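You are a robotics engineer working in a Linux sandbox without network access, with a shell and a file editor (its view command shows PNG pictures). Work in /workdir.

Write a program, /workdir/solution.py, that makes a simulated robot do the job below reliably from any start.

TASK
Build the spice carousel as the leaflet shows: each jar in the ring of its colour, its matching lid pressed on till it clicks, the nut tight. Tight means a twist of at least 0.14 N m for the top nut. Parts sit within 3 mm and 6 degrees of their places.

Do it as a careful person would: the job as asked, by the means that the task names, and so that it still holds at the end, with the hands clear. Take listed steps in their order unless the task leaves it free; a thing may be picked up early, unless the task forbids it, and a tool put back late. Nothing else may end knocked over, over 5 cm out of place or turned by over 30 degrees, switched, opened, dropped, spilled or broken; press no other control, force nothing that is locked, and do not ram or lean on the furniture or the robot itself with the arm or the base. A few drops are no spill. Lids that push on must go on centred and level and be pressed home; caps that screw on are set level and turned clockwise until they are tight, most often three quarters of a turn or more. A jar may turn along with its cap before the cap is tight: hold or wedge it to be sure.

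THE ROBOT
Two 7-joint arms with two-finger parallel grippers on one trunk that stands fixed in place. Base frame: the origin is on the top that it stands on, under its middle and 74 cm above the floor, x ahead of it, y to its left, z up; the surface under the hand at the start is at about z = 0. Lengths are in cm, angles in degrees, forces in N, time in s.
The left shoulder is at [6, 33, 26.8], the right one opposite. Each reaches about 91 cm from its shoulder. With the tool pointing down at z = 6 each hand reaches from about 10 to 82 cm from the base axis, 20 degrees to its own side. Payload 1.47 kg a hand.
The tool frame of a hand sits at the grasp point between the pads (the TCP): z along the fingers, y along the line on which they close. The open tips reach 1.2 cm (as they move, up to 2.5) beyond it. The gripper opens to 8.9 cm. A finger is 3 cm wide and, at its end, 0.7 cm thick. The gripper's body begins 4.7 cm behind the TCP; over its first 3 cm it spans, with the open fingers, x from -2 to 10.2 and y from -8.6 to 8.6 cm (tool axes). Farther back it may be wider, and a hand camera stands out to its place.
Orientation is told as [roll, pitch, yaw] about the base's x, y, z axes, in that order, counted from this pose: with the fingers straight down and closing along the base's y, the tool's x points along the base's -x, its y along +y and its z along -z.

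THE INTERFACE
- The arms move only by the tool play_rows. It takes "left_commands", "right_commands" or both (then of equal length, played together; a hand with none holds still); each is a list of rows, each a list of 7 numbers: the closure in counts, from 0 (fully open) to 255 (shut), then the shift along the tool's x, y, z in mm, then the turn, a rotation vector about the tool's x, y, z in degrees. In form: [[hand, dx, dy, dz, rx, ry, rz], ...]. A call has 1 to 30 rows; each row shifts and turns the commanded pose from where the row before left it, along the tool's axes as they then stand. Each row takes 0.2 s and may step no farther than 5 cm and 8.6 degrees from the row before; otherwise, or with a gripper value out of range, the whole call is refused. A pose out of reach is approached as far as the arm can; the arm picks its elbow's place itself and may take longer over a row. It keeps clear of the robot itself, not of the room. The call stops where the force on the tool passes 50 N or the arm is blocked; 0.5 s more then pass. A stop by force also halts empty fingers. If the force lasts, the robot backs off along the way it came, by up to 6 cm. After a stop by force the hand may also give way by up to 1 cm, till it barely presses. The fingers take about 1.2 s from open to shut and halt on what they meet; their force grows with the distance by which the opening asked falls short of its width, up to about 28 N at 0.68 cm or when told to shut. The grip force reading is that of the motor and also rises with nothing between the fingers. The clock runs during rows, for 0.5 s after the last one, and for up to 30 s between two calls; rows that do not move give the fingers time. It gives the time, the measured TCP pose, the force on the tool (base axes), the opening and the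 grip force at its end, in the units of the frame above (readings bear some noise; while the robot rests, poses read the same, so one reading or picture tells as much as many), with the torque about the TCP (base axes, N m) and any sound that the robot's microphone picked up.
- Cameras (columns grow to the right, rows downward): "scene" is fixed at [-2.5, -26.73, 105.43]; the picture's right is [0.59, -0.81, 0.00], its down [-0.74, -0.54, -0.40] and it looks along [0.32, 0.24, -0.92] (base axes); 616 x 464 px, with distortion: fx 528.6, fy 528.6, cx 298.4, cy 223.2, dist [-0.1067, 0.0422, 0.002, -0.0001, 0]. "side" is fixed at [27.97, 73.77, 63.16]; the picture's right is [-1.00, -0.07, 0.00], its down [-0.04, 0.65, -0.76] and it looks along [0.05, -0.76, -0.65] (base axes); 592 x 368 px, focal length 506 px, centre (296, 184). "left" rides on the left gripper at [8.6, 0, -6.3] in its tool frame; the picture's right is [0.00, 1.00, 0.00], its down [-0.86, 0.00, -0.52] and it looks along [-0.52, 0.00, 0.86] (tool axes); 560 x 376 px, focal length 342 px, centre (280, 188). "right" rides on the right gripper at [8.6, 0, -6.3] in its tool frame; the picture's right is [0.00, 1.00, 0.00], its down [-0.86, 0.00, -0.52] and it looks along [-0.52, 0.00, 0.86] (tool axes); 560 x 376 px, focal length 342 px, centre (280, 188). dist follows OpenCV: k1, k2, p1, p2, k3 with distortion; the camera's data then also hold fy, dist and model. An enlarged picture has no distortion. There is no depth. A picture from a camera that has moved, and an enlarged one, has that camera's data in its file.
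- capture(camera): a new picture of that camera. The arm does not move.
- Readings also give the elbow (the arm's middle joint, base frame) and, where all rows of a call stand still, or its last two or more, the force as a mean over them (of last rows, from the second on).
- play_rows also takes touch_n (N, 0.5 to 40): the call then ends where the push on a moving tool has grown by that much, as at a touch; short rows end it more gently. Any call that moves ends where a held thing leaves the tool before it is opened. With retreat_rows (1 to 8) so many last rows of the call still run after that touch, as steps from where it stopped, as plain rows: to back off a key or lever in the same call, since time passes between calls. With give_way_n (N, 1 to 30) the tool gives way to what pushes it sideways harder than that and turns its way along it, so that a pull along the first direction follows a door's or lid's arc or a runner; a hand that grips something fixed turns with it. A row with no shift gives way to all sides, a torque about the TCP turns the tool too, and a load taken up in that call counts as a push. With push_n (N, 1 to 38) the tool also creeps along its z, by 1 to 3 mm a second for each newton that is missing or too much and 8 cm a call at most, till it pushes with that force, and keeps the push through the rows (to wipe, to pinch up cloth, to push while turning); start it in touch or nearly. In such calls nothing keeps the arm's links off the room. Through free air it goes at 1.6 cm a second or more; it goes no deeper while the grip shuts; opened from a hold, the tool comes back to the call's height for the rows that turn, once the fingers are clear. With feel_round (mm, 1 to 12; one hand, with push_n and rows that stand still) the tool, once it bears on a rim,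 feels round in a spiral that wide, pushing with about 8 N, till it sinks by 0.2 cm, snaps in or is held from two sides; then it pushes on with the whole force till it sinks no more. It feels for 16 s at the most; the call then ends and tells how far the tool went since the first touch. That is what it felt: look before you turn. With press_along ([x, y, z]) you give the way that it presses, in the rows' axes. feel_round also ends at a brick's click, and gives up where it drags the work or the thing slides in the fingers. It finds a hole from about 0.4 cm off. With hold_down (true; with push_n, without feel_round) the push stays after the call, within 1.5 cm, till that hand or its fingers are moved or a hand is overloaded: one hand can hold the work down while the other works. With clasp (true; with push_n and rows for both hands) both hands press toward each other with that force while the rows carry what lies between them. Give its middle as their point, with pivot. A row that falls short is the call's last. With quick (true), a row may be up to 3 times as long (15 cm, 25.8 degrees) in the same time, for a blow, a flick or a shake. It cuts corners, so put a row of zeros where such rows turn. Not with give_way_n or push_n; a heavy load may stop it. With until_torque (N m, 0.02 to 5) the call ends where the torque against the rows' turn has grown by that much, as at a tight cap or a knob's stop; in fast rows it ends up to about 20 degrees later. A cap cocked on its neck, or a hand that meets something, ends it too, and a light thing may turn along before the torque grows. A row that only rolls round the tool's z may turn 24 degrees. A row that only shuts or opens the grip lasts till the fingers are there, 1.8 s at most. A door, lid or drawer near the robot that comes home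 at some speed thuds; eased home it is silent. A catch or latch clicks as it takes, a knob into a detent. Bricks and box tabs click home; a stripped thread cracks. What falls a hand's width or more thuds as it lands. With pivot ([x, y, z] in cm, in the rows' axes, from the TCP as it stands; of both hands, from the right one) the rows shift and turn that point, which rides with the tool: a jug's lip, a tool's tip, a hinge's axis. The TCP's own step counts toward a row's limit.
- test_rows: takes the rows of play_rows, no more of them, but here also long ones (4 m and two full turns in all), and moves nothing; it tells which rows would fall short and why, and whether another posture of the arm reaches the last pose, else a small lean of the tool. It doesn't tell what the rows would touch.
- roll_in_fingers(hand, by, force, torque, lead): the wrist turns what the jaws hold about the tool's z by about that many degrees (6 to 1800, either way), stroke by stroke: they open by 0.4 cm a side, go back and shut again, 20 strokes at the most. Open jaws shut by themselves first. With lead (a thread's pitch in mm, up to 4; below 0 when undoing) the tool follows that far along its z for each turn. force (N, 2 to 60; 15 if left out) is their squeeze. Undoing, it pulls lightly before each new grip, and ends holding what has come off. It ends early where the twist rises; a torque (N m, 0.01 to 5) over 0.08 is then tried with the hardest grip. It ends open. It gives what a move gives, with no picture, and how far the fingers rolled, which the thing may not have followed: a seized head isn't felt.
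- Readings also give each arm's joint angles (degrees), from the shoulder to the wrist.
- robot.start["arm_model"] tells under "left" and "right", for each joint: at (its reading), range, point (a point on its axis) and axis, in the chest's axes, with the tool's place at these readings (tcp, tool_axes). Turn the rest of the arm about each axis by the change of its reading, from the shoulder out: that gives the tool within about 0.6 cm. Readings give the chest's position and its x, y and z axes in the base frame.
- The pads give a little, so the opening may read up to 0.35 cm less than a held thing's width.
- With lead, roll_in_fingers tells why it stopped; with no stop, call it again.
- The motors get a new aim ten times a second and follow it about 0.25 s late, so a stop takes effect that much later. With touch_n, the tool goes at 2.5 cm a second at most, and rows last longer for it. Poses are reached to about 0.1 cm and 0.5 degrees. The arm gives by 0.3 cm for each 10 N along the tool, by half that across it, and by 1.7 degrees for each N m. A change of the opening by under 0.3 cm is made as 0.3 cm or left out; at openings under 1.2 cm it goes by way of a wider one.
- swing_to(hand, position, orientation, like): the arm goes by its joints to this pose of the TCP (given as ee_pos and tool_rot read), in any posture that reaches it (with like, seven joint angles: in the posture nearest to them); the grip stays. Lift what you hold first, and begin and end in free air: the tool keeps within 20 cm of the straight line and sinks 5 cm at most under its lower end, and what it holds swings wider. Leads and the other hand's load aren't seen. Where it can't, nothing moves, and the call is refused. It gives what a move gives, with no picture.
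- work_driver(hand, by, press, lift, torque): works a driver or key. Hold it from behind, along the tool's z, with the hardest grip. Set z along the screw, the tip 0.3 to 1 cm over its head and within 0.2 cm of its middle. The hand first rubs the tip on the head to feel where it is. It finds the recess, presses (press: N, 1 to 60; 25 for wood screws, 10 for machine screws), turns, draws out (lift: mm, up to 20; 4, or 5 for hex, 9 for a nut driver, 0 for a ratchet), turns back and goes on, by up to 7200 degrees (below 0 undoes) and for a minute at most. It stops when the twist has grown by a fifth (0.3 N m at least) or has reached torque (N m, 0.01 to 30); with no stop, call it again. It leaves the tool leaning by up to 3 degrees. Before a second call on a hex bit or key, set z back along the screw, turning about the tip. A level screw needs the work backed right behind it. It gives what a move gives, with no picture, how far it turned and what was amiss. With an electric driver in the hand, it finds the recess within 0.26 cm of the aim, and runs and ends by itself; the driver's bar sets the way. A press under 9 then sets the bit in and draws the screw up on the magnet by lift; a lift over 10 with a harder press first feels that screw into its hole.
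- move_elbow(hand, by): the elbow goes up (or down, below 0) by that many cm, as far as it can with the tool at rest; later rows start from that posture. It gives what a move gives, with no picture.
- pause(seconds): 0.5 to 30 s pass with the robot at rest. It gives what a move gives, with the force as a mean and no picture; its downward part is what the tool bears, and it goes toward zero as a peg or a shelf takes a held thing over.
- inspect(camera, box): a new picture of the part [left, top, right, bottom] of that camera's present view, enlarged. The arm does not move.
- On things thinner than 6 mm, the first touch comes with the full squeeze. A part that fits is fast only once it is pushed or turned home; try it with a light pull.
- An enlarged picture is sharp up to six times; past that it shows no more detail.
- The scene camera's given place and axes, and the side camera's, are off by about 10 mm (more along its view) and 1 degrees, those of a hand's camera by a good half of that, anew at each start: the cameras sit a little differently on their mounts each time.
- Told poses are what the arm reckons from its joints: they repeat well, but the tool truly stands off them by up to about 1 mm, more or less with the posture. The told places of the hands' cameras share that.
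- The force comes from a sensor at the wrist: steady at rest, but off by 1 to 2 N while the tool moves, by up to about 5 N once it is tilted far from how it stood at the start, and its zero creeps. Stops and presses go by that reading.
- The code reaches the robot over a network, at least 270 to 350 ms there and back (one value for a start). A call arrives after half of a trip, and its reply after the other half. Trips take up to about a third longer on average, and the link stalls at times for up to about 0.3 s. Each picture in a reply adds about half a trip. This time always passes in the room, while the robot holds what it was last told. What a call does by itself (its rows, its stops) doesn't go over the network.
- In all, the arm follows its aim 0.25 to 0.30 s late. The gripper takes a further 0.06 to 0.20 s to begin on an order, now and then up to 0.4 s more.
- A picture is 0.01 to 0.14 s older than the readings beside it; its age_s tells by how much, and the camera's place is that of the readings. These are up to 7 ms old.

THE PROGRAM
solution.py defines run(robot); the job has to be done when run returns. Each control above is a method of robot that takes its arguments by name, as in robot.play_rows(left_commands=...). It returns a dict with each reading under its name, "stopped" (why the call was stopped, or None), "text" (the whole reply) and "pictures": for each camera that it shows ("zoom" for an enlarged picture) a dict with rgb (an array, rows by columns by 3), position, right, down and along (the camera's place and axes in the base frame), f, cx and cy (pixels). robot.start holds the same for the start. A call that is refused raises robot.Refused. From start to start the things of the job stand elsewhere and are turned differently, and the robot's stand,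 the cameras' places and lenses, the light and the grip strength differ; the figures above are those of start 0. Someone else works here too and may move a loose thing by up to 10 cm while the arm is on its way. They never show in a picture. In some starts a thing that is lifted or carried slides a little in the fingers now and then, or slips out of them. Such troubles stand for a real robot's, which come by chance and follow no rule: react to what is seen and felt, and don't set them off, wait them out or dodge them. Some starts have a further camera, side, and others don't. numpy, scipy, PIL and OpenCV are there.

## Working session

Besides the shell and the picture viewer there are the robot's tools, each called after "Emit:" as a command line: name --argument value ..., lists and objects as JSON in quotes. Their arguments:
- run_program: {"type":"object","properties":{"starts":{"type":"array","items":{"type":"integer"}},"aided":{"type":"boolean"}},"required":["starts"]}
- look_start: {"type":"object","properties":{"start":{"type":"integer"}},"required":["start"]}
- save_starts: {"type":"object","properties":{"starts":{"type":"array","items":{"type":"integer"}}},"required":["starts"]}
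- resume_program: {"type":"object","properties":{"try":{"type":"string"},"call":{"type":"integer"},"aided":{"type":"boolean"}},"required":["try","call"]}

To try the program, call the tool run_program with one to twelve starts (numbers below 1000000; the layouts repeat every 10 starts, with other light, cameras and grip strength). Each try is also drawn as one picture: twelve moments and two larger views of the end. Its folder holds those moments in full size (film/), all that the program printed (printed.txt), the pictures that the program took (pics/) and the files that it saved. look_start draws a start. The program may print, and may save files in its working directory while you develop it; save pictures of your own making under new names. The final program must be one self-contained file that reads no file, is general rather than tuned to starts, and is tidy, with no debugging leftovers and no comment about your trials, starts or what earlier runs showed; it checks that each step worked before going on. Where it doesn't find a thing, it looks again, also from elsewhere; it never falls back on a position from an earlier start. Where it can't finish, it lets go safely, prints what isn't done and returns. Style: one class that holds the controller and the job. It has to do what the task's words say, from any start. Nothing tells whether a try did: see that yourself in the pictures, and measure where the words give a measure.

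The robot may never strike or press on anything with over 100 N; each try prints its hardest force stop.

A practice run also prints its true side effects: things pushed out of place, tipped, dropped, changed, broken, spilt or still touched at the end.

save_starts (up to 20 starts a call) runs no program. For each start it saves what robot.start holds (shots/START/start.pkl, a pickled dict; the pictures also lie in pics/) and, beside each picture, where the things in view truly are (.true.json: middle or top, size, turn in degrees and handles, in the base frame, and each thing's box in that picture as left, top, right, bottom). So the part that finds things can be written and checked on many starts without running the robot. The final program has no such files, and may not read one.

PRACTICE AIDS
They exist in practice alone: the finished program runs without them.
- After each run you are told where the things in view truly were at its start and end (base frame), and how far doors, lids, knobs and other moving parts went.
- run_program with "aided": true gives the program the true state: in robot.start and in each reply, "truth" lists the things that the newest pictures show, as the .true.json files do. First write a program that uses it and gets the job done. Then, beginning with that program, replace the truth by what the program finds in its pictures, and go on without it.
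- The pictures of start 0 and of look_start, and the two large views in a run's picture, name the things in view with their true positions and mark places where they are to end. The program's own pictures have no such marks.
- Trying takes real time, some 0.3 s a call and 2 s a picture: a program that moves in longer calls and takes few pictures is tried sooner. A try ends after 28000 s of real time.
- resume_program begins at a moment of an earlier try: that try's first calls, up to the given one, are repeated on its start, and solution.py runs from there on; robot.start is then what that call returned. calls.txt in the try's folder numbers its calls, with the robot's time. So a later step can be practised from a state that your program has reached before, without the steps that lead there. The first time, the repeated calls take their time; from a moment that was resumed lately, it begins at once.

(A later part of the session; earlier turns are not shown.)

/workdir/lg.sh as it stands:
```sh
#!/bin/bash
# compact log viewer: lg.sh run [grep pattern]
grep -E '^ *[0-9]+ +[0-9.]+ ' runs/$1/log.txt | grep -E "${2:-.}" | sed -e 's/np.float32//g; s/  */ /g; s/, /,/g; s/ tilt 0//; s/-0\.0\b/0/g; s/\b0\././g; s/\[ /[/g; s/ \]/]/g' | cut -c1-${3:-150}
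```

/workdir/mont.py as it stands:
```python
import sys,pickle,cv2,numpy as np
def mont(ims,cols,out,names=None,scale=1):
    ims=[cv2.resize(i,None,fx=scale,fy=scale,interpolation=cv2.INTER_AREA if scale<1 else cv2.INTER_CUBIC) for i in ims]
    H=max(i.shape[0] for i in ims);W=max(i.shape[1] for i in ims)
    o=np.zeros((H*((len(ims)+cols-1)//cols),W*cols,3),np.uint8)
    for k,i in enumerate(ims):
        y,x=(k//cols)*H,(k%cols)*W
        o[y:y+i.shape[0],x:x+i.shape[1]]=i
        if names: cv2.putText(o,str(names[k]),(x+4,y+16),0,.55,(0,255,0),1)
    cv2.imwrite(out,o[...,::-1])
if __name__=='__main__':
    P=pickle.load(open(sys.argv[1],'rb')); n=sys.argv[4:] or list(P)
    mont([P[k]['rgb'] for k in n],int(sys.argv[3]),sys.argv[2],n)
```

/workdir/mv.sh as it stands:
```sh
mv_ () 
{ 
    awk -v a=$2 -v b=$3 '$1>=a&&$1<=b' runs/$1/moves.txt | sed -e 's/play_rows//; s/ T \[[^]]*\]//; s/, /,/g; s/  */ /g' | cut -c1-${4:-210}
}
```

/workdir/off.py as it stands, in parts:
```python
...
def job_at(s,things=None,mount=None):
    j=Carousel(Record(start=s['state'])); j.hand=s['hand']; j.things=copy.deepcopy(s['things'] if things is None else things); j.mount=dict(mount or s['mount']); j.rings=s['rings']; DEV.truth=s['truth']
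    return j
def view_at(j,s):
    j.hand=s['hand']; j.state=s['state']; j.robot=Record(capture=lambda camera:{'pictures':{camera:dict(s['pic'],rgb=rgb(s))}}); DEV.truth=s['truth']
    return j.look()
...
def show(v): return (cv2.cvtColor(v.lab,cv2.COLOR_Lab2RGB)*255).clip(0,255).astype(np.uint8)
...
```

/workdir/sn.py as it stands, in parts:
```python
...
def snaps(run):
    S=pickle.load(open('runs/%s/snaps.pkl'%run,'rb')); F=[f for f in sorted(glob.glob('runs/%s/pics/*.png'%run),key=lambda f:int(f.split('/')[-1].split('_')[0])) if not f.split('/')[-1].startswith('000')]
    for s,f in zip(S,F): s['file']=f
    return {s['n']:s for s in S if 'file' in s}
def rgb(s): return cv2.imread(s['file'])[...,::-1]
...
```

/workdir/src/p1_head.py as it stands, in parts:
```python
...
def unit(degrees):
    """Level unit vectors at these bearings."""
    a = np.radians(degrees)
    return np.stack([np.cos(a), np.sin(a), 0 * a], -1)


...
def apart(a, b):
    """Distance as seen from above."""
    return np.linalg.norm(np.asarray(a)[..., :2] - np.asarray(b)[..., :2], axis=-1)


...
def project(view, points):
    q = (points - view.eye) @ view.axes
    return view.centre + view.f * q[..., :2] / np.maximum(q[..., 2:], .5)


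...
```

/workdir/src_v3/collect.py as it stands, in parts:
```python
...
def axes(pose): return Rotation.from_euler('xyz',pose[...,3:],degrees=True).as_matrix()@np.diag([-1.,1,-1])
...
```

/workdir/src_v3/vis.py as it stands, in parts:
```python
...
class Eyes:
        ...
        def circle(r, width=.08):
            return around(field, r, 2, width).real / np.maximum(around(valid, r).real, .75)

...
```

Emit:
run_program --starts '[40,41,42,43,44,45,46,47,48,49,32,37]' --aided true

```text
start 40: the program ran to its end; ended at 1146 s after 529 calls; force stops 0; side effects: none; picture: runs/021_start40/film.png
truly, at the start (base frame, cm): carousel foot middle [39.9, -11.7, 8.4], turned -7.0 degrees; thrust washer middle [24.8, -33.3, 0.9], turned 152.0 degrees; spice turntable middle [41.4, -38.0, 2.4], turned -90.0 degrees; bamboo sleeve middle [16.9, -37.0, 4.2], turned 164.0 degrees; cayenne jar middle [42.0, 15.4, 4.4], turned 90.0 degrees; mace jar middle [33.8, 14.7, 4.4], turned -90.0 degrees; turmeric jar middle [49.5, 5.5, 4.4], turned -97.0 degrees; thyme jar middle [9.4, 23.6, 4.0], turned -93.0 degrees; poppy jar middle [34.8, 7.9, 4.4], turned 1.0 degrees; sumac jar middle [49.9, 11.7, 4.4], turned 83.0 degrees; nigella jar middle [13.3, 4.9, 4.0], turned -7.0 degrees; sesame jar middle [33.8, 0.4, 4.0], turned 113.0 degrees; top nut middle [25.4, -45.5, 2.2], turned -90.0 degrees; red jar lid middle [33.8, 22.3, 1.2], turned -90.0 degrees; orange jar lid middle [49.0, 29.9, 1.2], turned -90.0 degrees; yellow jar lid middle [41.4, 22.3, 1.2], turned -90.0 degrees
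truly, at the end (base frame, cm): carousel foot middle [39.8, -11.8, 8.4], turned -9.0 degrees; thrust washer middle [39.7, -11.7, 2.3], turned 147.0 degrees; spice turntable middle [39.8, -11.7, 4.8], turned -91.0 degrees; bamboo sleeve middle [39.8, -11.7, 11.0], turned 162.0 degrees; cayenne jar middle [31.5, -11.7, 7.6], turned 90.0 degrees; mace jar middle [33.9, -17.5, 7.6], turned -169.0 degrees; turmeric jar middle [39.7, -20.1, 7.6], turned -54.0 degrees; thyme jar middle [45.6, -17.7, 7.6], turned -42.0 degrees; poppy jar middle [48.1, -11.9, 7.6], turned 48.0 degrees; sumac jar middle [45.7, -5.8, 7.6], turned -59.0 degrees; nigella jar middle [39.8, -3.5, 7.6], turned 38.0 degrees; sesame jar middle [33.9, -5.7, 7.6], turned 40.0 degrees; top nut middle [39.8, -11.8, 17.1], turned -87.0 degrees; red jar lid middle [31.5, -11.7, 11.4], turned -105.0 degrees; orange jar lid middle [33.9, -17.5, 11.4], turned -36.0 degrees; yellow jar lid middle [39.7, -20.1, 11.4], turned -46.0 degrees
Trying again, as the white jar is not where it was.
Trying again, as the orange jar slipped out of the fingers.
The carousel is built.

start 41: the program ran to its end; ended at 1282 s after 661 calls; force stops 0; side effects: none; picture: runs/021_start41/film.png
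truly, at the start (base frame, cm): carousel foot middle [34.9, -15.0, 8.4], turned 111.0 degrees; thrust washer middle [7.6, -44.8, 0.5], turned -179.0 degrees; spice turntable middle [36.4, -43.0, 2.4], turned -90.0 degrees; bamboo sleeve middle [19.2, -41.7, 4.6], turned -106.0 degrees; cayenne jar middle [36.4, 2.1, 4.4], turned -90.0 degrees; mace jar middle [28.8, 9.7, 4.4], turned -90.0 degrees; turmeric jar middle [44.0, 2.1, 4.4], turned -90.0 degrees; thyme jar middle [20.7, 12.7, 4.4], turned 156.0 degrees; poppy jar middle [28.8, 2.1, 4.4], turned -90.0 degrees; sumac jar middle [44.0, 9.7, 4.4], turned -90.0 degrees; nigella jar middle [9.9, 11.2, 4.0], turned 5.0 degrees; sesame jar middle [36.4, 9.7, 4.4], turned -90.0 degrees; top nut middle [20.4, -50.5, 2.2], turned -90.0 degrees; red jar lid middle [28.8, 17.3, 1.2], turned -90.0 degrees; orange jar lid middle [44.0, 24.9, 1.2], turned -90.0 degrees; yellow jar lid middle [36.4, 17.3, 1.2], turned -90.0 degrees
truly, at the end (base frame, cm): thrust washer middle [34.9, -15.1, 2.3], turned -121.0 degrees; spice turntable middle [34.9, -15.2, 4.8], turned -88.0 degrees; bamboo sleeve middle [34.9, -15.1, 11.0], turned -109.0 degrees; cayenne jar middle [26.6, -15.5, 7.6], turned -59.0 degrees; mace jar middle [29.3, -21.2, 7.6], turned -42.0 degrees; turmeric jar middle [35.2, -23.5, 7.6], turned -45.0 degrees; thyme jar middle [41.0, -20.9, 7.6], turned -157.0 degrees; poppy jar middle [43.3, -14.8, 7.6], turned -59.0 degrees; sumac jar middle [40.5, -9.1, 7.6], turned 142.0 degrees; nigella jar middle [34.5, -6.9, 7.6], turned 43.0 degrees; sesame jar middle [38.8, 4.1, 2.6], turned -152.0 degrees; top nut middle [34.9, -15.1, 17.1], turned -88.0 degrees; red jar lid middle [26.6, -15.5, 11.4],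 turned -103.0 degrees; orange jar lid middle [29.3, -21.2, 11.4], turned -28.0 degrees; yellow jar lid middle [35.2, -23.5, 11.4], turned -74.0 degrees; green jar lid middle [41.0, -20.9, 11.4], turned -33.0 degrees
Trying again, as the white jar slipped out of the fingers.
Trying again, as the white jar is not where it was.
Trying again, as the white jar is not where it was.
Trying again, as the white jar is not where it was.
Trying again, as the white jar is not where it was.
Trying again, as the white jar is not where it was.
Trying again, as the white jar is not where it was.
Not done: white jar, white lid.

start 42: the program ran to its end; ended at 1151 s after 533 calls; force stops 0; side effects: none; picture: runs/021_start42/film.png
truly, at the start (base frame, cm): carousel foot middle [36.2, -11.8, 8.4], turned 98.0 degrees; thrust washer middle [18.3, -32.5, 0.9], turned -96.0 degrees; spice turntable middle [32.9, -42.3, 2.4], turned -96.0 degrees; bamboo sleeve middle [17.0, -40.6, 4.6], turned -96.0 degrees; cayenne jar middle [36.4, 7.1, 4.4], turned -90.0 degrees; mace jar middle [28.8, 14.7, 4.4], turned -90.0 degrees; turmeric jar middle [42.8, 0.3, 4.0], turned 64.0 degrees; thyme jar middle [12.8, 9.2, 4.0], turned 36.0 degrees; poppy jar middle [28.8, 7.1, 4.4], turned -90.0 degrees; sumac jar middle [44.0, 14.7, 4.4], turned -90.0 degrees; nigella jar middle [21.4, 10.6, 4.4], turned -19.0 degrees; sesame jar middle [37.1, 13.6, 4.4], turned 125.0 degrees; top nut middle [16.2, -48.0, 2.2], turned -96.0 degrees; red jar lid middle [28.8, 22.3, 1.2], turned -90.0 degrees; orange jar lid middle [44.0, 29.9, 1.2], turned -90.0 degrees; yellow jar lid middle [35.3, 22.9, 1.2], turned -157.0 degrees
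truly, at the end (base frame, cm): carousel foot middle [36.1, -11.7, 8.4], turned 99.0 degrees; thrust washer middle [36.1, -11.7, 2.3], turned -87.0 degrees; spice turntable middle [36.1, -11.7, 4.8], turned -106.0 degrees; bamboo sleeve middle [36.1, -11.7, 11.0], turned -97.0 degrees; cayenne jar middle [28.2, -9.5, 7.6], turned -106.0 degrees; mace jar middle [28.8, -15.7, 7.6], turned -60.0 degrees; turmeric jar middle [33.8, -19.7, 7.6], turned 102.0 degrees; thyme jar middle [40.1, -19.1, 7.6], turned 78.0 degrees; poppy jar middle [44.2, -14.1, 7.6], turned 138.0 degrees; sumac jar middle [43.5, -7.7, 7.6], turned -60.0 degrees; nigella jar middle [38.5, -3.9, 7.6], turned 29.0 degrees; sesame jar middle [32.2, -4.5, 7.6], turned 76.0 degrees; top nut middle [36.1, -11.7, 17.1], turned -85.0 degrees; red jar lid middle [28.2, -9.5, 11.4], turned -92.0 degrees; orange jar lid middle [28.8, -15.7, 11.4], turned -18.0 degrees; yellow jar lid middle [33.8, -19.7, 11.4], turned -116.0 degrees
Trying again, as the blue jar slipped out of the fingers.
The carousel is built.

start 43: the program ran to its end; ended at 1204 s after 559 calls; force stops 0; side effects: none; picture: runs/021_start43/film.png
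truly, at the start (base frame, cm): carousel foot middle [39.1, -1.8, 8.4], turned -59.0 degrees; thrust washer middle [23.4, -30.8, 0.9], turned -164.0 degrees; spice turntable middle [40.0, -32.8, 2.4], turned -92.0 degrees; bamboo sleeve middle [13.8, -21.0, 4.2], turned -137.0 degrees; cayenne jar middle [41.4, 17.1, 4.4], turned -90.0 degrees; mace jar middle [33.8, 24.7, 4.4], turned -90.0 degrees; turmeric jar middle [50.1, 17.8, 4.4], turned 171.0 degrees; thyme jar middle [25.9, 19.6, 4.4], turned 120.0 degrees; poppy jar middle [33.8, 17.1, 4.4], turned -90.0 degrees; sumac jar middle [49.0, 24.7, 4.4], turned -90.0 degrees; nigella jar middle [16.0, 17.9, 4.0], turned 111.0 degrees; sesame jar middle [42.8, 25.2, 4.4], turned -75.0 degrees; top nut middle [23.7, -39.6, 2.2], turned -92.0 degrees; red jar lid middle [33.8, 32.3, 1.2], turned -90.0 degrees; orange jar lid middle [49.0, 39.9, 1.2], turned -90.0 degrees; yellow jar lid middle [41.4, 32.3, 1.2], turned -90.0 degrees
truly, at the end (base frame, cm): carousel foot middle [39.0, -1.9, 8.4], turned -66.0 degrees; thrust washer middle [39.0, -1.9, 2.3], turned 172.0 degrees; spice turntable middle [39.0, -1.9, 4.8], turned -143.0 degrees; bamboo sleeve middle [39.0, -1.9, 11.0], turned -140.0 degrees; cayenne jar middle [34.0, 4.6, 7.6], turned -38.0 degrees; mace jar middle [30.7, -0.7, 7.6], turned -148.0 degrees; turmeric jar middle [32.4, -6.8, 7.6], turned -161.0 degrees; thyme jar middle [37.8, -10.2, 7.6], turned 141.0 degrees; poppy jar middle [44.1, -8.6, 7.6], turned -50.0 degrees; sumac jar middle [47.3, -3.1, 7.6], turned -17.0 degrees; nigella jar middle [45.6, 3.0, 7.6], turned -13.0 degrees; sesame jar middle [40.1, 6.3, 7.6], turned -8.0 degrees; top nut middle [39.0, -1.9, 17.1], turned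 -73.0 degrees; red jar lid middle [34.0, 4.6, 11.4], turned -51.0 degrees; orange jar lid middle [30.7, -0.7, 11.4], turned -79.0 degrees; yellow jar lid middle [32.4, -6.8, 11.4], turned -52.0 degrees
Trying again, as stopped in row 13 (right hand): the arm was blocked (forearm on something outside); the commanded pose is now the measured one.
The carousel is built.

start 44: the program ran to its end; ended at 1277 s after 983 calls; force stops 0; side effects: none; picture: runs/021_start44/film.png
truly, at the start (base frame, cm): carousel foot middle [41.4, -14.3, 8.4], turned 84.0 degrees; thrust washer middle [23.2, -33.9, 0.9], turned -67.0 degrees; spice turntable middle [40.0, -37.5, 2.4], turned -88.0 degrees; bamboo sleeve middle [16.0, -34.3, 4.2], turned 135.0 degrees; cayenne jar middle [41.4, 7.1, 4.4], turned -90.0 degrees; mace jar middle [31.7, 0.6, 4.0], turned 3.0 degrees; turmeric jar middle [49.0, 7.1, 4.4], turned -90.0 degrees; thyme jar middle [10.8, 4.8, 4.0], turned 125.0 degrees; poppy jar middle [35.4, 11.0, 4.4], turned -173.0 degrees; sumac jar middle [49.0, 14.7, 4.4], turned -90.0 degrees; nigella jar middle [11.0, 12.6, 4.0], turned 39.0 degrees; sesame jar middle [41.4, 14.7, 4.4], turned -90.0 degrees; top nut middle [24.2, -45.5, 2.2], turned -88.0 degrees; red jar lid middle [33.8, 22.3, 1.2], turned -90.0 degrees; orange jar lid middle [49.0, 29.9, 1.2], turned -90.0 degrees; yellow jar lid middle [41.4, 22.3, 1.2], turned -90.0 degrees
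truly, at the end (base frame, cm): carousel foot middle [41.3, -14.3, 8.4], turned 85.0 degrees; thrust washer middle [41.4, -14.3, 2.3], turned -66.0 degrees; spice turntable middle [41.4, -14.3, 4.8], turned -84.0 degrees; bamboo sleeve middle [41.4, -14.3, 11.0], turned 135.0 degrees; cayenne jar middle [33.2, -15.2, 7.6], turned -70.0 degrees; mace jar middle [36.1, -20.9, 7.6], turned -58.0 degrees; turmeric jar middle [42.2, -22.7, 7.6], turned -45.0 degrees; thyme jar middle [47.9, -19.6, 7.6], turned 159.0 degrees; poppy jar middle [49.7, -13.5, 7.6], turned -131.0 degrees; sumac jar middle [46.7, -7.8, 7.6], turned 130.0 degrees; nigella jar middle [2.7, 8.8, 4.0], turned 45.0 degrees; sesame jar middle [35.0, -9.1, 7.6], turned -22.0 degrees; top nut middle [41.3, -14.3, 17.1], turned 100.0 degrees; red jar lid middle [33.2, -15.2, 11.4], turned -75.0 degrees; orange jar lid middle [36.1, -20.9, 11.4], turned -16.0 degrees; yellow jar lid middle [42.2, -22.7, 11.4], turned -48.0 degrees
Trying again, as the black jar is not where it was.
Trying again, as there is no room or reach for the jar.
Trying again, as a pose was out of reach.
Trying again, as there is no room or reach for the jar.
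Trying again, as there is no room or reach for the jar.
Trying again, as there is no room or reach for the jar.
Trying again, as there is no room or reach for the jar.
Trying again, as there is no room or reach for the jar.
Trying again, as there is no room or reach for the jar.
Trying again, as there is no room or reach for the jar.
Trying again, as a pose was out of reach.
Trying again, as there is no room or reach for the jar.
Trying again, as there is no room or reach for the jar.
Not done: black jar, black lid.

start 45: the program ran to its end; ended at 1168 s after 583 calls; force stops 0; side effects: none; picture: runs/021_start45/film.png
truly, at the start (base frame, cm): carousel foot middle [37.8, -8.6, 8.4], turned 170.0 degrees; thrust washer middle [22.5, -32.9, 0.9], turned -92.0 degrees; spice turntable middle [37.8, -41.8, 2.4], turned -92.0 degrees; bamboo sleeve middle [21.7, -39.6, 4.6], turned -81.0 degrees; cayenne jar middle [41.4, 7.1, 4.4], turned -90.0 degrees; mace jar middle [33.0, 15.8, 4.4], turned -155.0 degrees; turmeric jar middle [49.1, 5.5, 4.4], turned -87.0 degrees; thyme jar middle [25.9, 6.4, 4.4], turned 1.0 degrees; poppy jar middle [32.2, 7.6, 4.4], turned 178.0 degrees; sumac jar middle [48.8, 12.0, 4.4], turned -26.0 degrees; nigella jar middle [17.7, 17.7, 4.0], turned -95.0 degrees; sesame jar middle [41.4, 14.7, 4.4], turned -90.0 degrees; top nut middle [21.5, -48.6, 2.2], turned -92.0 degrees; red jar lid middle [33.8, 22.3, 1.2], turned -90.0 degrees; orange jar lid middle [49.0, 29.9, 1.2], turned -90.0 degrees; yellow jar lid middle [42.4, 22.2, 1.2], turned 125.0 degrees
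truly, at the end (base frame, cm): carousel foot middle [37.8, -8.6, 8.4], turned 169.0 degrees; spice turntable middle [37.8, -8.6, 4.8], turned -91.0 degrees; bamboo sleeve middle [37.8, -8.6, 11.0], turned -83.0 degrees; cayenne jar middle [29.5, -8.5, 7.6], turned -89.0 degrees; mace jar middle [31.8, -14.4, 7.6], turned -112.0 degrees; turmeric jar middle [37.7, -17.0, 7.6], turned -41.0 degrees; thyme jar middle [43.6, -14.7, 7.6], turned 24.0 degrees; poppy jar middle [46.2, -8.9, 7.6], turned -135.0 degrees; sumac jar middle [45.2, 18.9, 2.6], turned 29.0 degrees; nigella jar middle [38.0, -0.4, 7.6], turned -51.0 degrees; sesame jar middle [32.1, -2.6, 7.6], turned -98.0 degrees; top nut middle [37.8, -8.6, 17.1], turned -86.0 degrees; red jar lid middle [29.5, -8.5, 11.4], turned -175.0 degrees; orange jar lid middle [31.8, -14.4, 11.4], turned -21.0 degrees; yellow jar lid middle [37.7, -17.0, 11.4], turned 173.0 degrees; green jar lid middle [43.6, -14.7, 11.4], turned -83.0 degrees
Trying again, as the purple jar slipped out of the fingers.
Leaving it out, as the purple jar is nowhere to be seen.
Trying again, as the yellow lid is not where it was.
Not done: purple jar, purple lid.

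start 46: the program ran to its end; ended at 1392 s after 710 calls; force stops 8, the hardest at 391 N; side effects: none; picture: runs/021_start46/film.png
truly, at the start (base frame, cm): carousel foot middle [41.8, -14.2, 8.4], turned -176.0 degrees; thrust washer middle [16.1, -26.7, 0.5], turned -52.0 degrees; spice turntable middle [41.4, -38.0, 2.4], turned -90.0 degrees; bamboo sleeve middle [15.1, -40.3, 4.2], turned -13.0 degrees; cayenne jar middle [43.0, 0.4, 4.0], turned 72.0 degrees; mace jar middle [28.3, 0.5, 4.0], turned 49.0 degrees; turmeric jar middle [49.0, 7.1, 4.4], turned -90.0 degrees; thyme jar middle [30.0, 21.4, 4.4], turned 83.0 degrees; poppy jar middle [32.8, 14.5, 4.4], turned 51.0 degrees; sumac jar middle [49.0, 14.7, 4.4], turned -90.0 degrees; nigella jar middle [15.7, 8.1, 4.0], turned -29.0 degrees; sesame jar middle [40.0, 9.1, 4.4], turned 101.0 degrees; top nut middle [25.4, -45.5, 2.2], turned -90.0 degrees; red jar lid middle [37.0, 23.1, 1.2], turned 1.0 degrees; orange jar lid middle [49.0, 29.9, 1.2], turned -90.0 degrees; yellow jar lid middle [42.2, 15.7, 1.2], turned -86.0 degrees
truly, at the end (base frame, cm): carousel foot middle [34.7, -15.8, 8.4], turned -175.0 degrees; spice turntable middle [34.8, -15.8, 4.8], turned -79.0 degrees; bamboo sleeve middle [34.8, -15.8, 11.0], turned -9.0 degrees; cayenne jar middle [26.7, -17.3, 7.6], turned 115.0 degrees; mace jar middle [30.1, -22.7, 7.6], turned 102.0 degrees; turmeric jar middle [36.3, -24.1, 7.6], turned 9.0 degrees; thyme jar middle [41.6, -20.6, 7.6], turned 141.0 degrees; poppy jar middle [43.0, -14.4, 7.6], turned -72.0 degrees; sumac jar middle [35.8, 7.3, 2.9], turned -16.0 degrees; nigella jar middle [33.3, -7.8, 7.6], turned 27.0 degrees; sesame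 jar middle [27.9, -11.1, 7.6], turned 60.0 degrees; top nut middle [34.7, -15.8, 17.1], turned -85.0 degrees; red jar lid middle [26.7, -17.3, 11.4], turned 52.0 degrees; orange jar lid middle [30.1, -22.7, 11.4], turned -22.0 degrees; yellow jar lid middle [36.3, -24.1, 11.4], turned -32.0 degrees; green jar lid middle [41.6, -20.6, 11.4], turned -103.0 degrees
Trying again, as stopped in row 8 (right hand): the force on the tool passed its limit at 120 N (the readings are from after the stop); the commanded pose is now the measured one.
Trying again, as stopped in row 8 (right hand): the force on the tool passed its limit at 81 N (the readings are from after the stop); the commanded pose is now the measured one.
Trying again, as stopped in row 8 (right hand): the force on the tool passed its limit at 114 N (the readings are from after the stop); the commanded pose is now the measured one.
Trying again, as stopped in row 8 (right hand): the force on the tool passed its limit at 92 N (the readings are from after the stop); the commanded pose is now the measured one.
Trying again, as stopped in row 8 (right hand): the force on the tool passed its limit at 391 N (the readings are from after the stop); the commanded pose is now the measured one.
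Trying again, as stopped in row 8 (right hand): the force on the tool passed its limit at 92 N (the readings are from after the stop); the commanded pose is now the measured one.
Trying again, as stopped in row 8 (right hand): the force on the tool passed its limit at 105 N (the readings are from after the stop); the commanded pose is now the measured one.
Trying again, as the fingers met something beside the washer.
Trying again, as the purple lid is not in its place.
Leaving it out, as the purple lid is nowhere to be seen.
Not done: purple lid.

start 47: the program ran to its end; ended at 1224 s after 588 calls; force stops 0; side effects: none; picture: runs/021_start47/film.png
truly, at the start (base frame, cm): carousel foot middle [32.2, -10.3, 8.4], turned 124.0 degrees; thrust washer middle [25.2, -33.5, 0.9], turned 77.0 degrees; spice turntable middle [41.4, -38.0, 2.4], turned -90.0 degrees; bamboo sleeve middle [14.7, -28.1, 4.2], turned 140.0 degrees; cayenne jar middle [41.4, 7.1, 4.4], turned -90.0 degrees; mace jar middle [33.8, 14.7, 4.4], turned -90.0 degrees; turmeric jar middle [49.0, 7.1, 4.4], turned -90.0 degrees; thyme jar middle [25.9, 22.3, 4.4], turned 47.0 degrees; poppy jar middle [34.5, 5.6, 4.4], turned -152.0 degrees; sumac jar middle [49.0, 14.7, 4.4], turned -90.0 degrees; nigella jar middle [12.1, 5.3, 4.0], turned 57.0 degrees; sesame jar middle [41.4, 14.7, 4.4], turned -90.0 degrees; top nut middle [25.4, -45.5, 2.2], turned -90.0 degrees; red jar lid middle [33.8, 22.3, 1.2], turned -90.0 degrees; orange jar lid middle [49.0, 29.9, 1.2], turned -90.0 degrees; yellow jar lid middle [41.4, 22.3, 1.2], turned -90.0 degrees
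truly, at the end (base frame, cm): carousel foot middle [32.1, -10.3, 8.4], turned 125.0 degrees; thrust washer middle [32.1, -10.3, 2.3], turned 125.0 degrees; spice turntable middle [32.1, -10.3, 4.8], turned -88.0 degrees; bamboo sleeve middle [32.1, -10.3, 11.0], turned 139.0 degrees; cayenne jar middle [23.9, -10.6, 7.6], turned -93.0 degrees; mace jar middle [26.4, -16.4, 7.6], turned -44.0 degrees; turmeric jar middle [32.3, -18.7, 7.6], turned -165.0 degrees; thyme jar middle [38.2, -16.1, 7.6], turned 40.0 degrees; poppy jar middle [40.4, -10.2, 7.6], turned -128.0 degrees; sumac jar middle [37.9, -4.2, 7.6], turned 141.0 degrees; nigella jar middle [31.9, -2.1, 7.6], turned 120.0 degrees; sesame jar middle [26.2, -4.7, 7.6], turned -142.0 degrees; top nut middle [32.1, -10.3, 17.1], turned -85.0 degrees; red jar lid middle [23.9, -10.6, 11.4], turned -102.0 degrees; orange jar lid middle [26.4, -16.4, 11.4], turned -37.0 degrees; yellow jar lid middle [32.3, -18.7, 11.4], turned -49.0 degrees
Trying again, as the washer slipped out of the fingers.
Trying again, as the fingers missed the washer.
Trying again, as the washer is not where it was.
Trying again, as the yellow jar slipped out of the fingers.
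Trying again, as the green jar slipped out of the fingers.
The carousel is built.

start 48: the program ran to its end; ended at 1145 s after 537 calls; force stops 0; side effects: none; picture: runs/021_start48/film.png
truly, at the start (base frame, cm): carousel foot middle [34.8, -13.8, 8.4], turned 57.0 degrees; thrust washer middle [25.3, -31.4, 0.9], turned -89.0 degrees; spice turntable middle [41.1, -39.3, 2.4], turned -89.0 degrees; bamboo sleeve middle [24.4, -42.6, 4.6], turned 174.0 degrees; cayenne jar middle [41.4, 7.1, 4.4], turned -90.0 degrees; mace jar middle [35.3, 13.5, 4.4], turned 18.0 degrees; turmeric jar middle [38.2, 0.5, 4.0], turned -163.0 degrees; thyme jar middle [28.4, 15.3, 4.4], turned 88.0 degrees; poppy jar middle [33.8, 7.1, 4.4], turned -90.0 degrees; sumac jar middle [49.0, 14.7, 4.4], turned -90.0 degrees; nigella jar middle [15.0, 7.2, 4.0], turned -121.0 degrees; sesame jar middle [41.4, 14.7, 4.4], turned -90.0 degrees; top nut middle [25.2, -47.1, 2.2], turned -89.0 degrees; red jar lid middle [37.9, 23.9, 1.2], turned 91.0 degrees; orange jar lid middle [49.0, 29.9, 1.2], turned -90.0 degrees; yellow jar lid middle [47.1, 21.5, 1.2], turned -124.0 degrees
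truly, at the end (base frame, cm): carousel foot middle [34.8, -13.8, 8.4], turned 57.0 degrees; thrust washer middle [34.8, -13.8, 2.3], turned -91.0 degrees; spice turntable middle [34.8, -13.8, 4.8], turned -86.0 degrees; bamboo sleeve middle [34.9, -13.8, 11.0], turned -149.0 degrees; cayenne jar middle [26.7, -14.4, 7.6], turned -89.0 degrees; mace jar middle [29.5, -20.1, 7.6], turned 64.0 degrees; turmeric jar middle [35.4, -22.2, 7.6], turned -114.0 degrees; thyme jar middle [41.1, -19.4, 7.6], turned 136.0 degrees; poppy jar middle [43.2, -13.4, 7.6], turned 138.0 degrees; sumac jar middle [40.4, -7.5, 7.6], turned -50.0 degrees; nigella jar middle [34.3, -5.6, 7.6], turned -70.0 degrees; sesame jar middle [28.7, -8.4, 7.6], turned -13.0 degrees; top nut middle [34.8, -13.8, 17.1], turned -86.0 degrees; red jar lid middle [26.7, -14.4, 11.4], turned -39.0 degrees; orange jar lid middle [29.5, -20.1, 11.4], turned -31.0 degrees; yellow jar lid middle [35.4, -22.2, 11.4], turned -79.0 degrees
Trying again, as the sleeve would not go into its place.
Trying again, as the fingers missed the green lid.
Trying again, as the green lid is not where it was.
The carousel is built.

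start 49: the program ran to its end; ended at 1041 s after 466 calls; force stops 0; side effects: none; picture: runs/021_start49/film.png
truly, at the start (base frame, cm): carousel foot middle [34.5, -13.2, 8.4], turned 85.0 degrees; thrust washer middle [23.8, -35.0, 0.9], turned -121.0 degrees; spice turntable middle [40.8, -42.4, 2.4], turned -88.0 degrees; bamboo sleeve middle [27.1, -45.2, 4.6], turned -85.0 degrees; cayenne jar middle [48.4, -4.4, 4.0], turned 148.0 degrees; mace jar middle [33.8, 9.7, 4.4], turned -90.0 degrees; turmeric jar middle [49.4, 3.2, 4.4], turned -120.0 degrees; thyme jar middle [9.1, 10.6, 4.0], turned -104.0 degrees; poppy jar middle [36.6, 2.5, 4.4], turned -141.0 degrees; sumac jar middle [49.0, 9.7, 4.4], turned -90.0 degrees; nigella jar middle [15.9, 0.8, 4.0], turned 76.0 degrees; sesame jar middle [42.5, 11.7, 4.4], turned -103.0 degrees; top nut middle [25.2, -50.6, 2.2], turned -88.0 degrees; red jar lid middle [33.8, 17.3, 1.2], turned -90.0 degrees; orange jar lid middle [49.0, 24.9, 1.2], turned -90.0 degrees; yellow jar lid middle [41.3, 18.4, 1.2], turned -170.0 degrees
truly, at the end (base frame, cm): carousel foot middle [34.5, -13.2, 8.4], turned 85.0 degrees; thrust washer middle [34.5, -13.3, 2.3], turned -116.0 degrees; spice turntable middle [34.5, -13.3, 4.8], turned -74.0 degrees; bamboo sleeve middle [34.5, -13.2, 11.0], turned -88.0 degrees; cayenne jar middle [26.5, -15.6, 7.6], turned 166.0 degrees; mace jar middle [30.6, -20.6, 7.6], turned -46.0 degrees; turmeric jar middle [36.9, -21.3, 7.6], turned -75.0 degrees; thyme jar middle [41.9, -17.3, 7.6], turned -81.0 degrees; poppy jar middle [42.6, -11.0, 7.6], turned 70.0 degrees; sumac jar middle [38.5, -5.9, 7.6], turned -27.0 degrees; nigella jar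 middle [32.3, -5.4, 7.6], turned 120.0 degrees; sesame jar middle [27.3, -9.3, 7.6], turned 151.0 degrees; top nut middle [34.5, -13.2, 17.1], turned -86.0 degrees; red jar lid middle [26.5, -15.6, 11.4], turned 12.0 degrees; orange jar lid middle [30.6, -20.6, 11.4], turned -8.0 degrees; yellow jar lid middle [36.9, -21.3, 11.4], turned -123.0 degrees
The carousel is built.

start 32: the program ran to its end; ended at 1117 s after 506 calls; force stops 0; side effects: none; picture: runs/021_start32/film.png
truly, at the start (base frame, cm): carousel foot middle [36.2, -11.8, 8.4], turned 98.0 degrees; thrust washer middle [18.3, -32.5, 0.9], turned -96.0 degrees; spice turntable middle [32.9, -42.3, 2.4], turned -96.0 degrees; bamboo sleeve middle [17.0, -40.6, 4.6], turned -96.0 degrees; cayenne jar middle [36.4, 7.1, 4.4], turned -90.0 degrees; mace jar middle [28.8, 14.7, 4.4], turned -90.0 degrees; turmeric jar middle [42.8, 0.3, 4.0], turned 64.0 degrees; thyme jar middle [12.8, 9.2, 4.0], turned 36.0 degrees; poppy jar middle [28.8, 7.1, 4.4], turned -90.0 degrees; sumac jar middle [44.0, 14.7, 4.4], turned -90.0 degrees; nigella jar middle [21.4, 10.6, 4.4], turned -19.0 degrees; sesame jar middle [37.1, 13.6, 4.4], turned 125.0 degrees; top nut middle [16.2, -48.0, 2.2], turned -96.0 degrees; red jar lid middle [28.8, 22.3, 1.2], turned -90.0 degrees; orange jar lid middle [44.0, 29.9, 1.2], turned -90.0 degrees; yellow jar lid middle [35.3, 22.9, 1.2], turned -157.0 degrees
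truly, at the end (base frame, cm): carousel foot middle [36.2, -11.8, 8.4], turned 98.0 degrees; thrust washer middle [36.2, -11.8, 2.3], turned -84.0 degrees; spice turntable middle [36.2, -11.8, 4.8], turned -111.0 degrees; bamboo sleeve middle [36.2, -11.8, 11.0], turned -93.0 degrees; cayenne jar middle [28.5, -8.9, 7.6], turned -111.0 degrees; mace jar middle [28.6, -15.2, 7.6], turned -60.0 degrees; turmeric jar middle [33.2, -19.6, 7.6], turned 117.0 degrees; thyme jar middle [39.5, -19.5, 7.6], turned 92.0 degrees; poppy jar middle [44.0, -14.8, 7.6], turned 136.0 degrees; sumac jar middle [43.9, -8.6, 7.6], turned -67.0 degrees; nigella jar middle [39.2, -4.2, 7.6], turned 22.0 degrees; sesame jar middle [33.0, -4.2, 7.6], turned 78.0 degrees; top nut middle [36.2, -11.8, 17.1], turned -90.0 degrees; red jar lid middle [28.5, -8.9, 11.4], turned -97.0 degrees; orange jar lid middle [28.6, -15.2, 11.4], turned -25.0 degrees; yellow jar lid middle [33.2, -19.6, 11.4], turned -111.0 degrees
The carousel is built.

start 37: the program ran to its end; ended at 1092 s after 496 calls; force stops 0; side effects: none; picture: runs/021_start37/film.png
truly, at the start (base frame, cm): carousel foot middle [32.2, -10.3, 8.4], turned 124.0 degrees; thrust washer middle [25.2, -33.5, 0.9], turned 77.0 degrees; spice turntable middle [41.4, -38.0, 2.4], turned -90.0 degrees; bamboo sleeve middle [14.7, -28.1, 4.2], turned 140.0 degrees; cayenne jar middle [41.4, 7.1, 4.4], turned -90.0 degrees; mace jar middle [33.8, 14.7, 4.4], turned -90.0 degrees; turmeric jar middle [49.0, 7.1, 4.4], turned -90.0 degrees; thyme jar middle [25.9, 22.3, 4.4], turned 47.0 degrees; poppy jar middle [34.5, 5.6, 4.4], turned -152.0 degrees; sumac jar middle [49.0, 14.7, 4.4], turned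 -90.0 degrees; nigella jar middle [12.1, 5.3, 4.0], turned 57.0 degrees; sesame jar middle [41.4, 14.7, 4.4], turned -90.0 degrees; top nut middle [25.4, -45.5, 2.2], turned -90.0 degrees; red jar lid middle [33.8, 22.3, 1.2], turned -90.0 degrees; orange jar lid middle [49.0, 29.9, 1.2], turned -90.0 degrees; yellow jar lid middle [41.4, 22.3, 1.2], turned -90.0 degrees
truly, at the end (base frame, cm): carousel foot middle [32.2, -10.3, 8.4], turned 124.0 degrees; thrust washer middle [32.2, -10.3, 2.3], turned 87.0 degrees; spice turntable middle [32.2, -10.3, 4.8], turned -82.0 degrees; bamboo sleeve middle [32.2, -10.3, 11.0], turned 146.0 degrees; cayenne jar middle [24.0, -11.5, 7.6], turned -88.0 degrees; mace jar middle [27.3, -17.0, 7.6], turned -38.0 degrees; turmeric jar middle [33.4, -18.6, 7.6], turned -33.0 degrees; thyme jar middle [38.9, -15.4, 7.6], turned 101.0 degrees; poppy jar middle [40.4, -9.2, 7.6], turned -143.0 degrees; sumac jar middle [37.3, -3.7, 7.6], turned 140.0 degrees; nigella jar middle [31.0, -2.2, 7.6], turned 124.0 degrees; sesame jar middle [25.6, -5.4, 7.6], turned -138.0 degrees; top nut middle [32.2, -10.3, 17.1], turned -86.0 degrees; red jar lid middle [24.0, -11.5, 11.4], turned -96.0 degrees; orange jar lid middle [27.3, -17.0, 11.4], turned -25.0 degrees; yellow jar lid middle [33.4, -18.6, 11.4], turned -42.0 degrees
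The carousel is built.
```

```bash
cd /workdir; . ./mv.sh; ./lg.sh 021_start46 'PICK|WATCH|TROUBLE|test' 170 | head -12; mv_ 021_start46 30 44 260 | cut -c1-250
```

```text
 32 50.8 WATCH foot [41.8,-14.2,8.4] -> [34.8,-15.9,8.4]
 33 50.8 PICK washer right -34 -148 rise .0 cost 1.2 [16.21 -26.69 .06]
 38 77.7 TROUBLE stopped in row 8 (right hand): the force on the tool passed its limit at 120 N (the readings are from after the stop); the commanded pose is now the meas
 40 79.0 PICK washer right -34 -148 rise .0 cost 1.1 [16.2 -26.62 .07]
 45 85.8 TROUBLE stopped in row 8 (right hand): the force on the tool passed its limit at 81 N (the readings are from after the stop); the commanded pose is now the measu
 47 87.0 PICK washer right -34 -148 rise .0 cost 1.1 [16.19 -26.59 .09]
 52 93.7 TROUBLE stopped in row 8 (right hand): the force on the tool passed its limit at 114 N (the readings are from after the stop); the commanded pose is now the meas
 54 94.9 PICK washer right -34 -148 rise .0 cost 1.1 [16.21 -26.58 .1]
 59 101.6 TROUBLE stopped in row 8 (right hand): the force on the tool passed its limit at 92 N (the readings are from after the stop); the commanded pose is now the meas
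 61 102.8 PICK washer right -34 -148 rise .0 cost 1.1 [16.22 -26.61 .11]
 66 109.4 TROUBLE stopped in row 8 (right hand): the force on the tool passed its limit at 391 N (the readings are from after the stop); the commanded pose is now the mea
 68 110.6 PICK washer right -34 -148 rise .0 cost 1.1 [16.21 -26.6 .12]
 31 50.8 right 10 {} [37.05,-5.2,23.46] [0.1,4.9,-90.0] F [0.0,-0.1,0.1] op 8.88 0.1 J [13,-14,26,130,11,60,-58] []
 34 72.0 right 1 {} [37.04,-5.19,23.46] [0.1,4.9,-90.0] F [0.1,0.0,0.0] op 6.4 0.0 J [13,-14,26,130,11,60,-58] []
 36 74.7 right 8 {} [23.7,-21.95,22.77] [-0.1,0.3,-148.3] F [-0.1,-0.1,-0.3] op 6.4 0.0 J [5,-62,20,159,18,82,-20] []
 38 77.7 right 8 {} [24.55,-21.46,16.78] [-0.2,-34.2,-148.1] F [-0.1,0.2,0.2] op 6.4 0.0 J [-4,-18,34,142,7,87,-8] ['stopped in row 8 (right hand): the force on the tool passed its limit at 120 N (the readings are from after the stop); the commanded 
 39 79.0 right 2 {} [27.99,-19.42,22.55] [-0.3,-34.3,-148.1] F [-0.2,0.2,0.0] op 6.4 0.2 J [-4,-13,34,129,4,96,-6] []
 41 80.4 right 1 {} [27.96,-19.42,22.52] [-0.2,-34.4,-148.0] F [-0.3,0.1,0.0] op 6.4 0.0 J [-4,-13,34,129,4,96,-6] []
 43 82.6 right 5 {} [23.77,-21.85,22.89] [0.0,0.2,-147.9] F [-0.1,0.1,0.0] op 6.4 0.1 J [6,-61,20,158,17,81,-19] []
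```

```bash
cd /workdir; . ./mv.sh; n=$(./lg.sh 021_start43 'TROUBLE' | head -1 | awk '{print $1}'); ./lg.sh 021_start43 'PICK|WATCH|TROUBLE|test|leant' 140 | head -12; mv_ 021_start43 $((n-8)) $((n+8)) 200 | cut -c1-170; grep -c leant runs/021*/log.txt
```

```text
 34 63.0 PICK washer right -17 -183 rise .0 cost 5.2 [23.41 -30.83 .45]
 52 117.8 PICK washer right -34 -182 rise .0 cost 1.2 [16.07 .53 .]
 85 181.0 PICK turntable right -33 -155 rise .0 cost 1.1 [39.98 -32.88 .42]
 110 231.3 PICK sleeve right -20 -123 rise .0 cost .8 [13.86 -21.01 .03]
 134 270.4 test: right hand would fall short: row 6 (row 6: the arm would meet the robot's body; short by 5.0 cm and .0 degrees; another pos
 135 270.4 test: right hand would fall short: row 6 (row 6: the arm would meet the robot's body; short by 5.7 cm and .0 degrees; another pos
 136 270.4 PICK nut right -20 -176 rise .0 cost 4.8 [23.65 -39.69 .47]
 154 305.8 PICK nut right 0 -157 rise .0 cost .9 [15.97 .53 .]
 184 529.0 >> ['the right forearm leant on something,up to 33 N','stopped in row 13 (right hand): the arm was blocked (forearm on something 
 184 529.0 TROUBLE stopped in row 13 (right hand): the arm was blocked (forearm on something outside); the commanded pose is now the measure
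 190 538.7 PICK red jar left 0 36 rise .0 cost .6 [41.49 17.2 .41]
 210 574.3 PICK orange jar left 0 89 rise .0 cost .0 [33.9 24.79 .4]
 176 494.8 roll_in_fingers right 0 {'hand': 'right','by': 720,'force': 20,'lead': np.float64(1.25),'torque': 0.2} [39.03,-1.83,18.8] [0.0,-0.5,60.8] F [0.9,-0.3,0.1] op 5
 177 518.3 roll_in_fingers right 0 {'hand': 'right','by': 720,'force': 20,'lead': np.float64(1.25),'torque': 0.2} [39.08,-1.78,18.78] [-0.1,0.2,-156.0] F [0.6,-0.2,-0.1] 
 178 519.3 right 1 {} [39.08,-1.78,18.78] [-0.1,0.2,-156.0] F [0.9,-0.2,0.1] op 5.21 0.1 J [-43,28,94,123,-32,63,44] []
 179 520.9 right 1 {} [39.06,-1.77,22.77] [-0.2,0.2,-155.9] F [0.5,-0.2,-0.1] op 4.93 0.1 J [-47,28,100,119,-30,69,42] []
 181 522.9 move_elbow right 0 {'hand': 'right','by': 25} [39.1,-1.86,22.75] [-0.2,0.2,-156.0] F [0.5,0.0,-0.2] op 4.93 0.1 J [-58,12,105,120,-13,64,30] ['right hand out o
 182 524.4 move_elbow right 0 {'hand': 'right','by': 25} [39.08,-1.81,22.78] [-0.2,0.2,-155.9] F [0.6,-0.5,0.0] op 4.93 0.0 J [-79,5,124,120,-5,62,23] ['right hand out of
 184 529.0 right 13 {} [30.58,-49.81,29.13] [0.2,-0.4,-122.8] F [0.8,-0.2,-0.1] op 4.93 0.0 J [-128,74,134,133,-46,107,-39] ['the right forearm leant on something,up to 3
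 185 530.9 move_elbow right 0 {'hand': 'right','by': 25} [30.58,-49.79,29.1] [0.2,-0.4,-122.7] F [0.8,-0.6,-0.1] op 4.93 0.0 J [-174,43,151,138,-20,82,-71] ['right hand o
 186 532.0 move_elbow right 0 {'hand': 'right','by': 25} [30.58,-49.8,29.14] [0.3,-0.3,-122.8] F [0.7,-0.5,-0.2] op 4.93 0.1 J [-174,43,151,138,-20,82,-71] ['right hand o
 188 533.8 right 2 {} [29.99,-55.0,29.98] [-0.3,0.1,-120.1] F [0.5,-0.2,-0.1] op 4.93 0.2 J [-162,45,138,131,-28,86,-73] []
 189 538.7 swing_to right 0 {'hand': 'right','position': [30.0,-55.0,30.0],'orientation': [0.0,-0.0,-120.0],'like': [20,-60,-25,140,-25,90,-100]} [29.93,-55.07,29.96] [-0
 191 541.5 left 1 {} [19.94,54.97,29.88] [-0.1,-0.2,60.0] F [0.0,0.5,1.4] op 5.4 0.0 J [1,-60,-35,140,-30,94,-141] []
 192 545.1 left 10 {} [41.52,17.32,22.49] [-0.1,0.2,36.0] F [0.5,0.1,0.9] op 5.4 0.1 J [35,-16,-10,133,-3,62,-118] []
runs/021_start32/log.txt:0
runs/021_start37/log.txt:0
runs/021_start40/log.txt:0
runs/021_start41/log.txt:0
runs/021_start42/log.txt:0
runs/021_start43/log.txt:1
runs/021_start44/log.txt:0
runs/021_start45/log.txt:0
runs/021_start46/log.txt:0
runs/021_start47/log.txt:0
runs/021_start48/log.txt:0
runs/021_start49/log.txt:0
```

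```bash
cd /workdir; . ./mv.sh; ./lg.sh 021_start44 'PICK black|WATCH|found' 140 | head; ./lg.sh 021_start44 'test:' 400 | sed 's/.*(row/(row/' | cut -c1-130 | head -8;  n=$(./lg.sh 021_start44 'out of reach' | head -1 | awk '{print $1}'); mv_ 021_start44 $((n-6)) $((n)) 300; cat sn.py; cat > t27.py <<'EOF'
from off import *
S=snaps('021_start44'); L=[s for s in S.values() if apart(s['state'][s['hand']+'_ee_pos'],(3,8))<24 and s['n']>250]
print([(s['n'],s['state'][s['hand']+'_ee_pos'],s['state'][s['hand']+'_tool_rot']) for s in L][:6])
cv2.imwrite('view/a.png',np.vstack([np.hstack([rgb(s) for s in L[k:k+2]]) for k in (2,4)])[...,::-1])
EOF
python3 t27.py
```

```text
 272 655.3 PICK black jar left 0 89 rise .0 cost .9 [11.02 12.6 -.01]
 277 662.6 WATCH black jar [11.0,12.6,4.0] -> [2.7,8.8,4.0]
 285 671.8 found black jar m .00 [2.81 8.82 .02] d lean [.0,.0] yaw -15.3 err [.11,.02,.04] 
 361 710.1 PICK black jar right -20 -136 rise .0 cost 15.0 [2.81 8.82 .02]
 709 886.7 PICK black jar right -20 -125 rise .0 cost 11.7 [2.69 8.93 -.01]
(row 6: the arm would meet the other arm; short by .4 cm and .0 degrees; no clear posture reaches the last pose from here; it does
(row 6: the arm would meet the other arm; short by 5.4 cm and 3.0 degrees; no clear posture reaches the last pose from here)
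(row 6: the arm would meet the other arm; short by 3.9 cm and 2.0 degrees; no clear posture reaches the last pose from here; it do
(row 6: the arm would meet the other arm; short by 2.2 cm and 2.0 degrees; no clear posture reaches the last pose from here; it do
(row 6: the arm would meet the other arm; short by 7.6 cm and 2.0 degrees; no clear posture reaches the last pose from here)
(row 10: the arm would meet the other arm; short by .9 cm and .0 degrees; no clear posture reaches the last pose from here; it doe
(row 7: the arm would meet the other arm; short by 8.0 cm and .0 degrees; no clear posture reaches the last pose from here; it doe
(row 6: the arm would meet the other arm; short by 5.4 cm and 3.0 degrees; no clear posture reaches the last pose from here)
 1 1.3 move_elbow right 0 {'hand': 'right','by': 25} [54.97,-33.02,30.48] [0.1,-0.1,0.0] F [0.1,0.1,0.1] op 8.9 0.0 J [104,-11,-98,102,-11,77,-172] ['right hand out of reach,approached as far as the arm can: row 1']
import pickle,glob,sys,cv2,numpy as np
from mont import mont
def snaps(run):
    S=pickle.load(open('runs/%s/snaps.pkl'%run,'rb')); F=[f for f in sorted(glob.glob('runs/%s/pics/*.png'%run),key=lambda f:int(f.split('/')[-1].split('_')[0])) if not f.split('/')[-1].startswith('000')]
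    for s,f in zip(S,F): s['file']=f
    return {s['n']:s for s in S if 'file' in s}
def rgb(s): return cv2.imread(s['file'])[...,::-1]
if __name__=='__main__':
    S=snaps(sys.argv[1]); n=[int(a) for a in sys.argv[3:]]
    if not n: print(list(S))
    else: mont([rgb(S[k]) for k in n],int(sys.argv[2]),'view/a.png',n,.75 if int(sys.argv[2])>2 else 1)
[(275, [10.97, 12.57, 22.43], [-0.2, -0.1, 88.8]), (277, [11.02, 12.61, 12.38], [0.2, 0.1, 88.8]), (282, [8.39, 7.32, 26.89], [0.2, 9.8, 63.6]), (285, [15.68, 9.19, 26.8], [0.0, 10.0, 144.1]), (364, [7.46, 12.93, 22.59], [0.0, -19.9, -135.3]), (712, [5.87, 13.84, 22.79], [0.3, -19.9, -125.3])]
```

View /workdir/view/a.png

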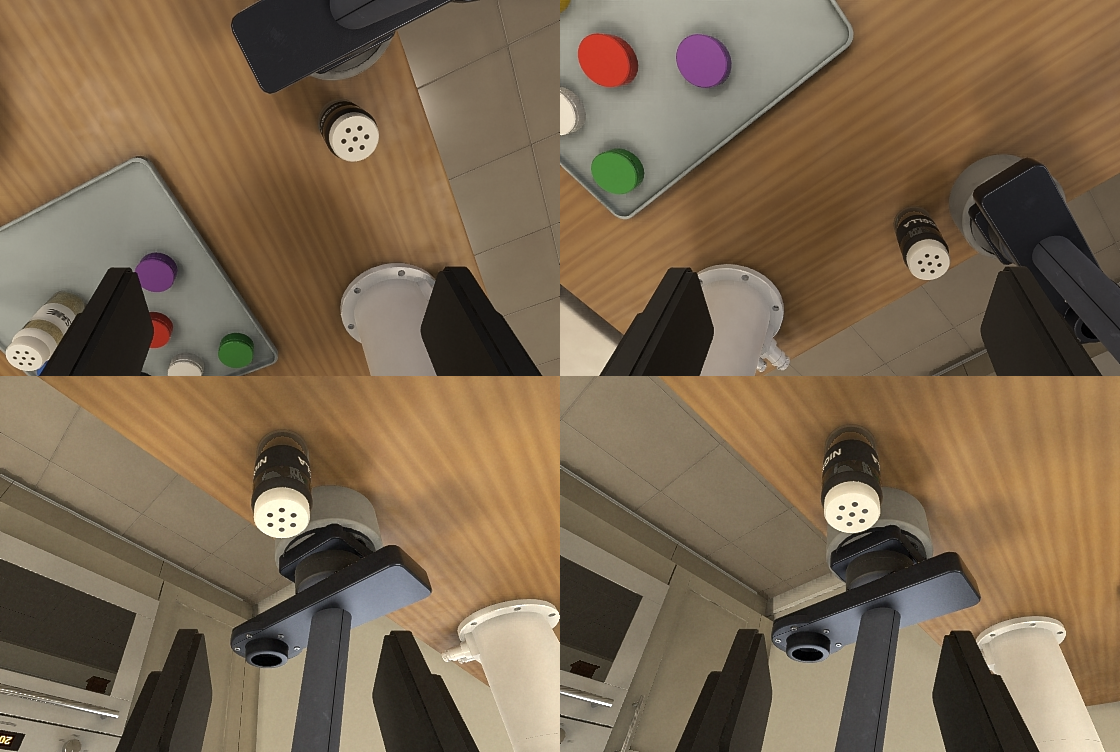

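```bash
cd /workdir; cat > t28.py <<'EOF'
from off import *
S=snaps('021_start44'); j=job_at(S[282]); V={n:view_at(j,S[n]) for n in (282,285,364,712)}
def tri(obs):
    A=np.zeros((3,3));b=np.zeros(3)
    for n,p in obs:
        v=V[n]; r=v.axes@np.r_[(np.array(p)-v.centre)/v.f,1]; r/=np.linalg.norm(r); P=np.eye(3)-np.outer(r,r); A+=P; b+=P@v.eye
    x=np.linalg.solve(A,b); return x.round(1),[np.linalg.norm(project(V[n],x)-p).round(1) for n,p in obs]
print('plate front-left',tri([(282,(268,92)),(285,(975-560,193)),(364,(402,556-376)),(712,(955-560,568-376))]))
print('plate front-right',tri([(282,(232,22)),(285,(1035-560,160)),(364,(431,592-376)),(712,(978-560,600-376))]))
print('plate back',tri([(364,(232,640-376)),(712,(772-560,632-376))]))
ims=[]
for n,v in V.items():
    im=show(v).copy()
    for (x,y,r,z) in [(0,0,5,0),(0,0,5,5),(0,0,3,10),(0,0,2,25)]:
        for u in project(v,np.array([x,y,z])+r*unit(np.arange(0,360,10))): cv2.circle(im,tuple(u.round().astype(int)),1,(0,255,255),-1)
    ims.append(im)
cv2.imwrite('view/a.png',np.vstack([np.hstack(ims[:2]),np.hstack(ims[2:])])[...,::-1])
EOF
python3 t28.py
```

```text
plate front-left (array([ 7.2,  2.4, 10. ]), [np.float64(2.4), np.float64(4.8), np.float64(3.0), np.float64(6.1)])
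plate front-right (array([ 7.1, -2.4, 10.2]), [np.float64(1.0), np.float64(4.7), np.float64(2.5), np.float64(2.8)])
plate back (array([-10.9,   2.1,   9.6]), [np.float64(0.3), np.float64(0.3)])
```

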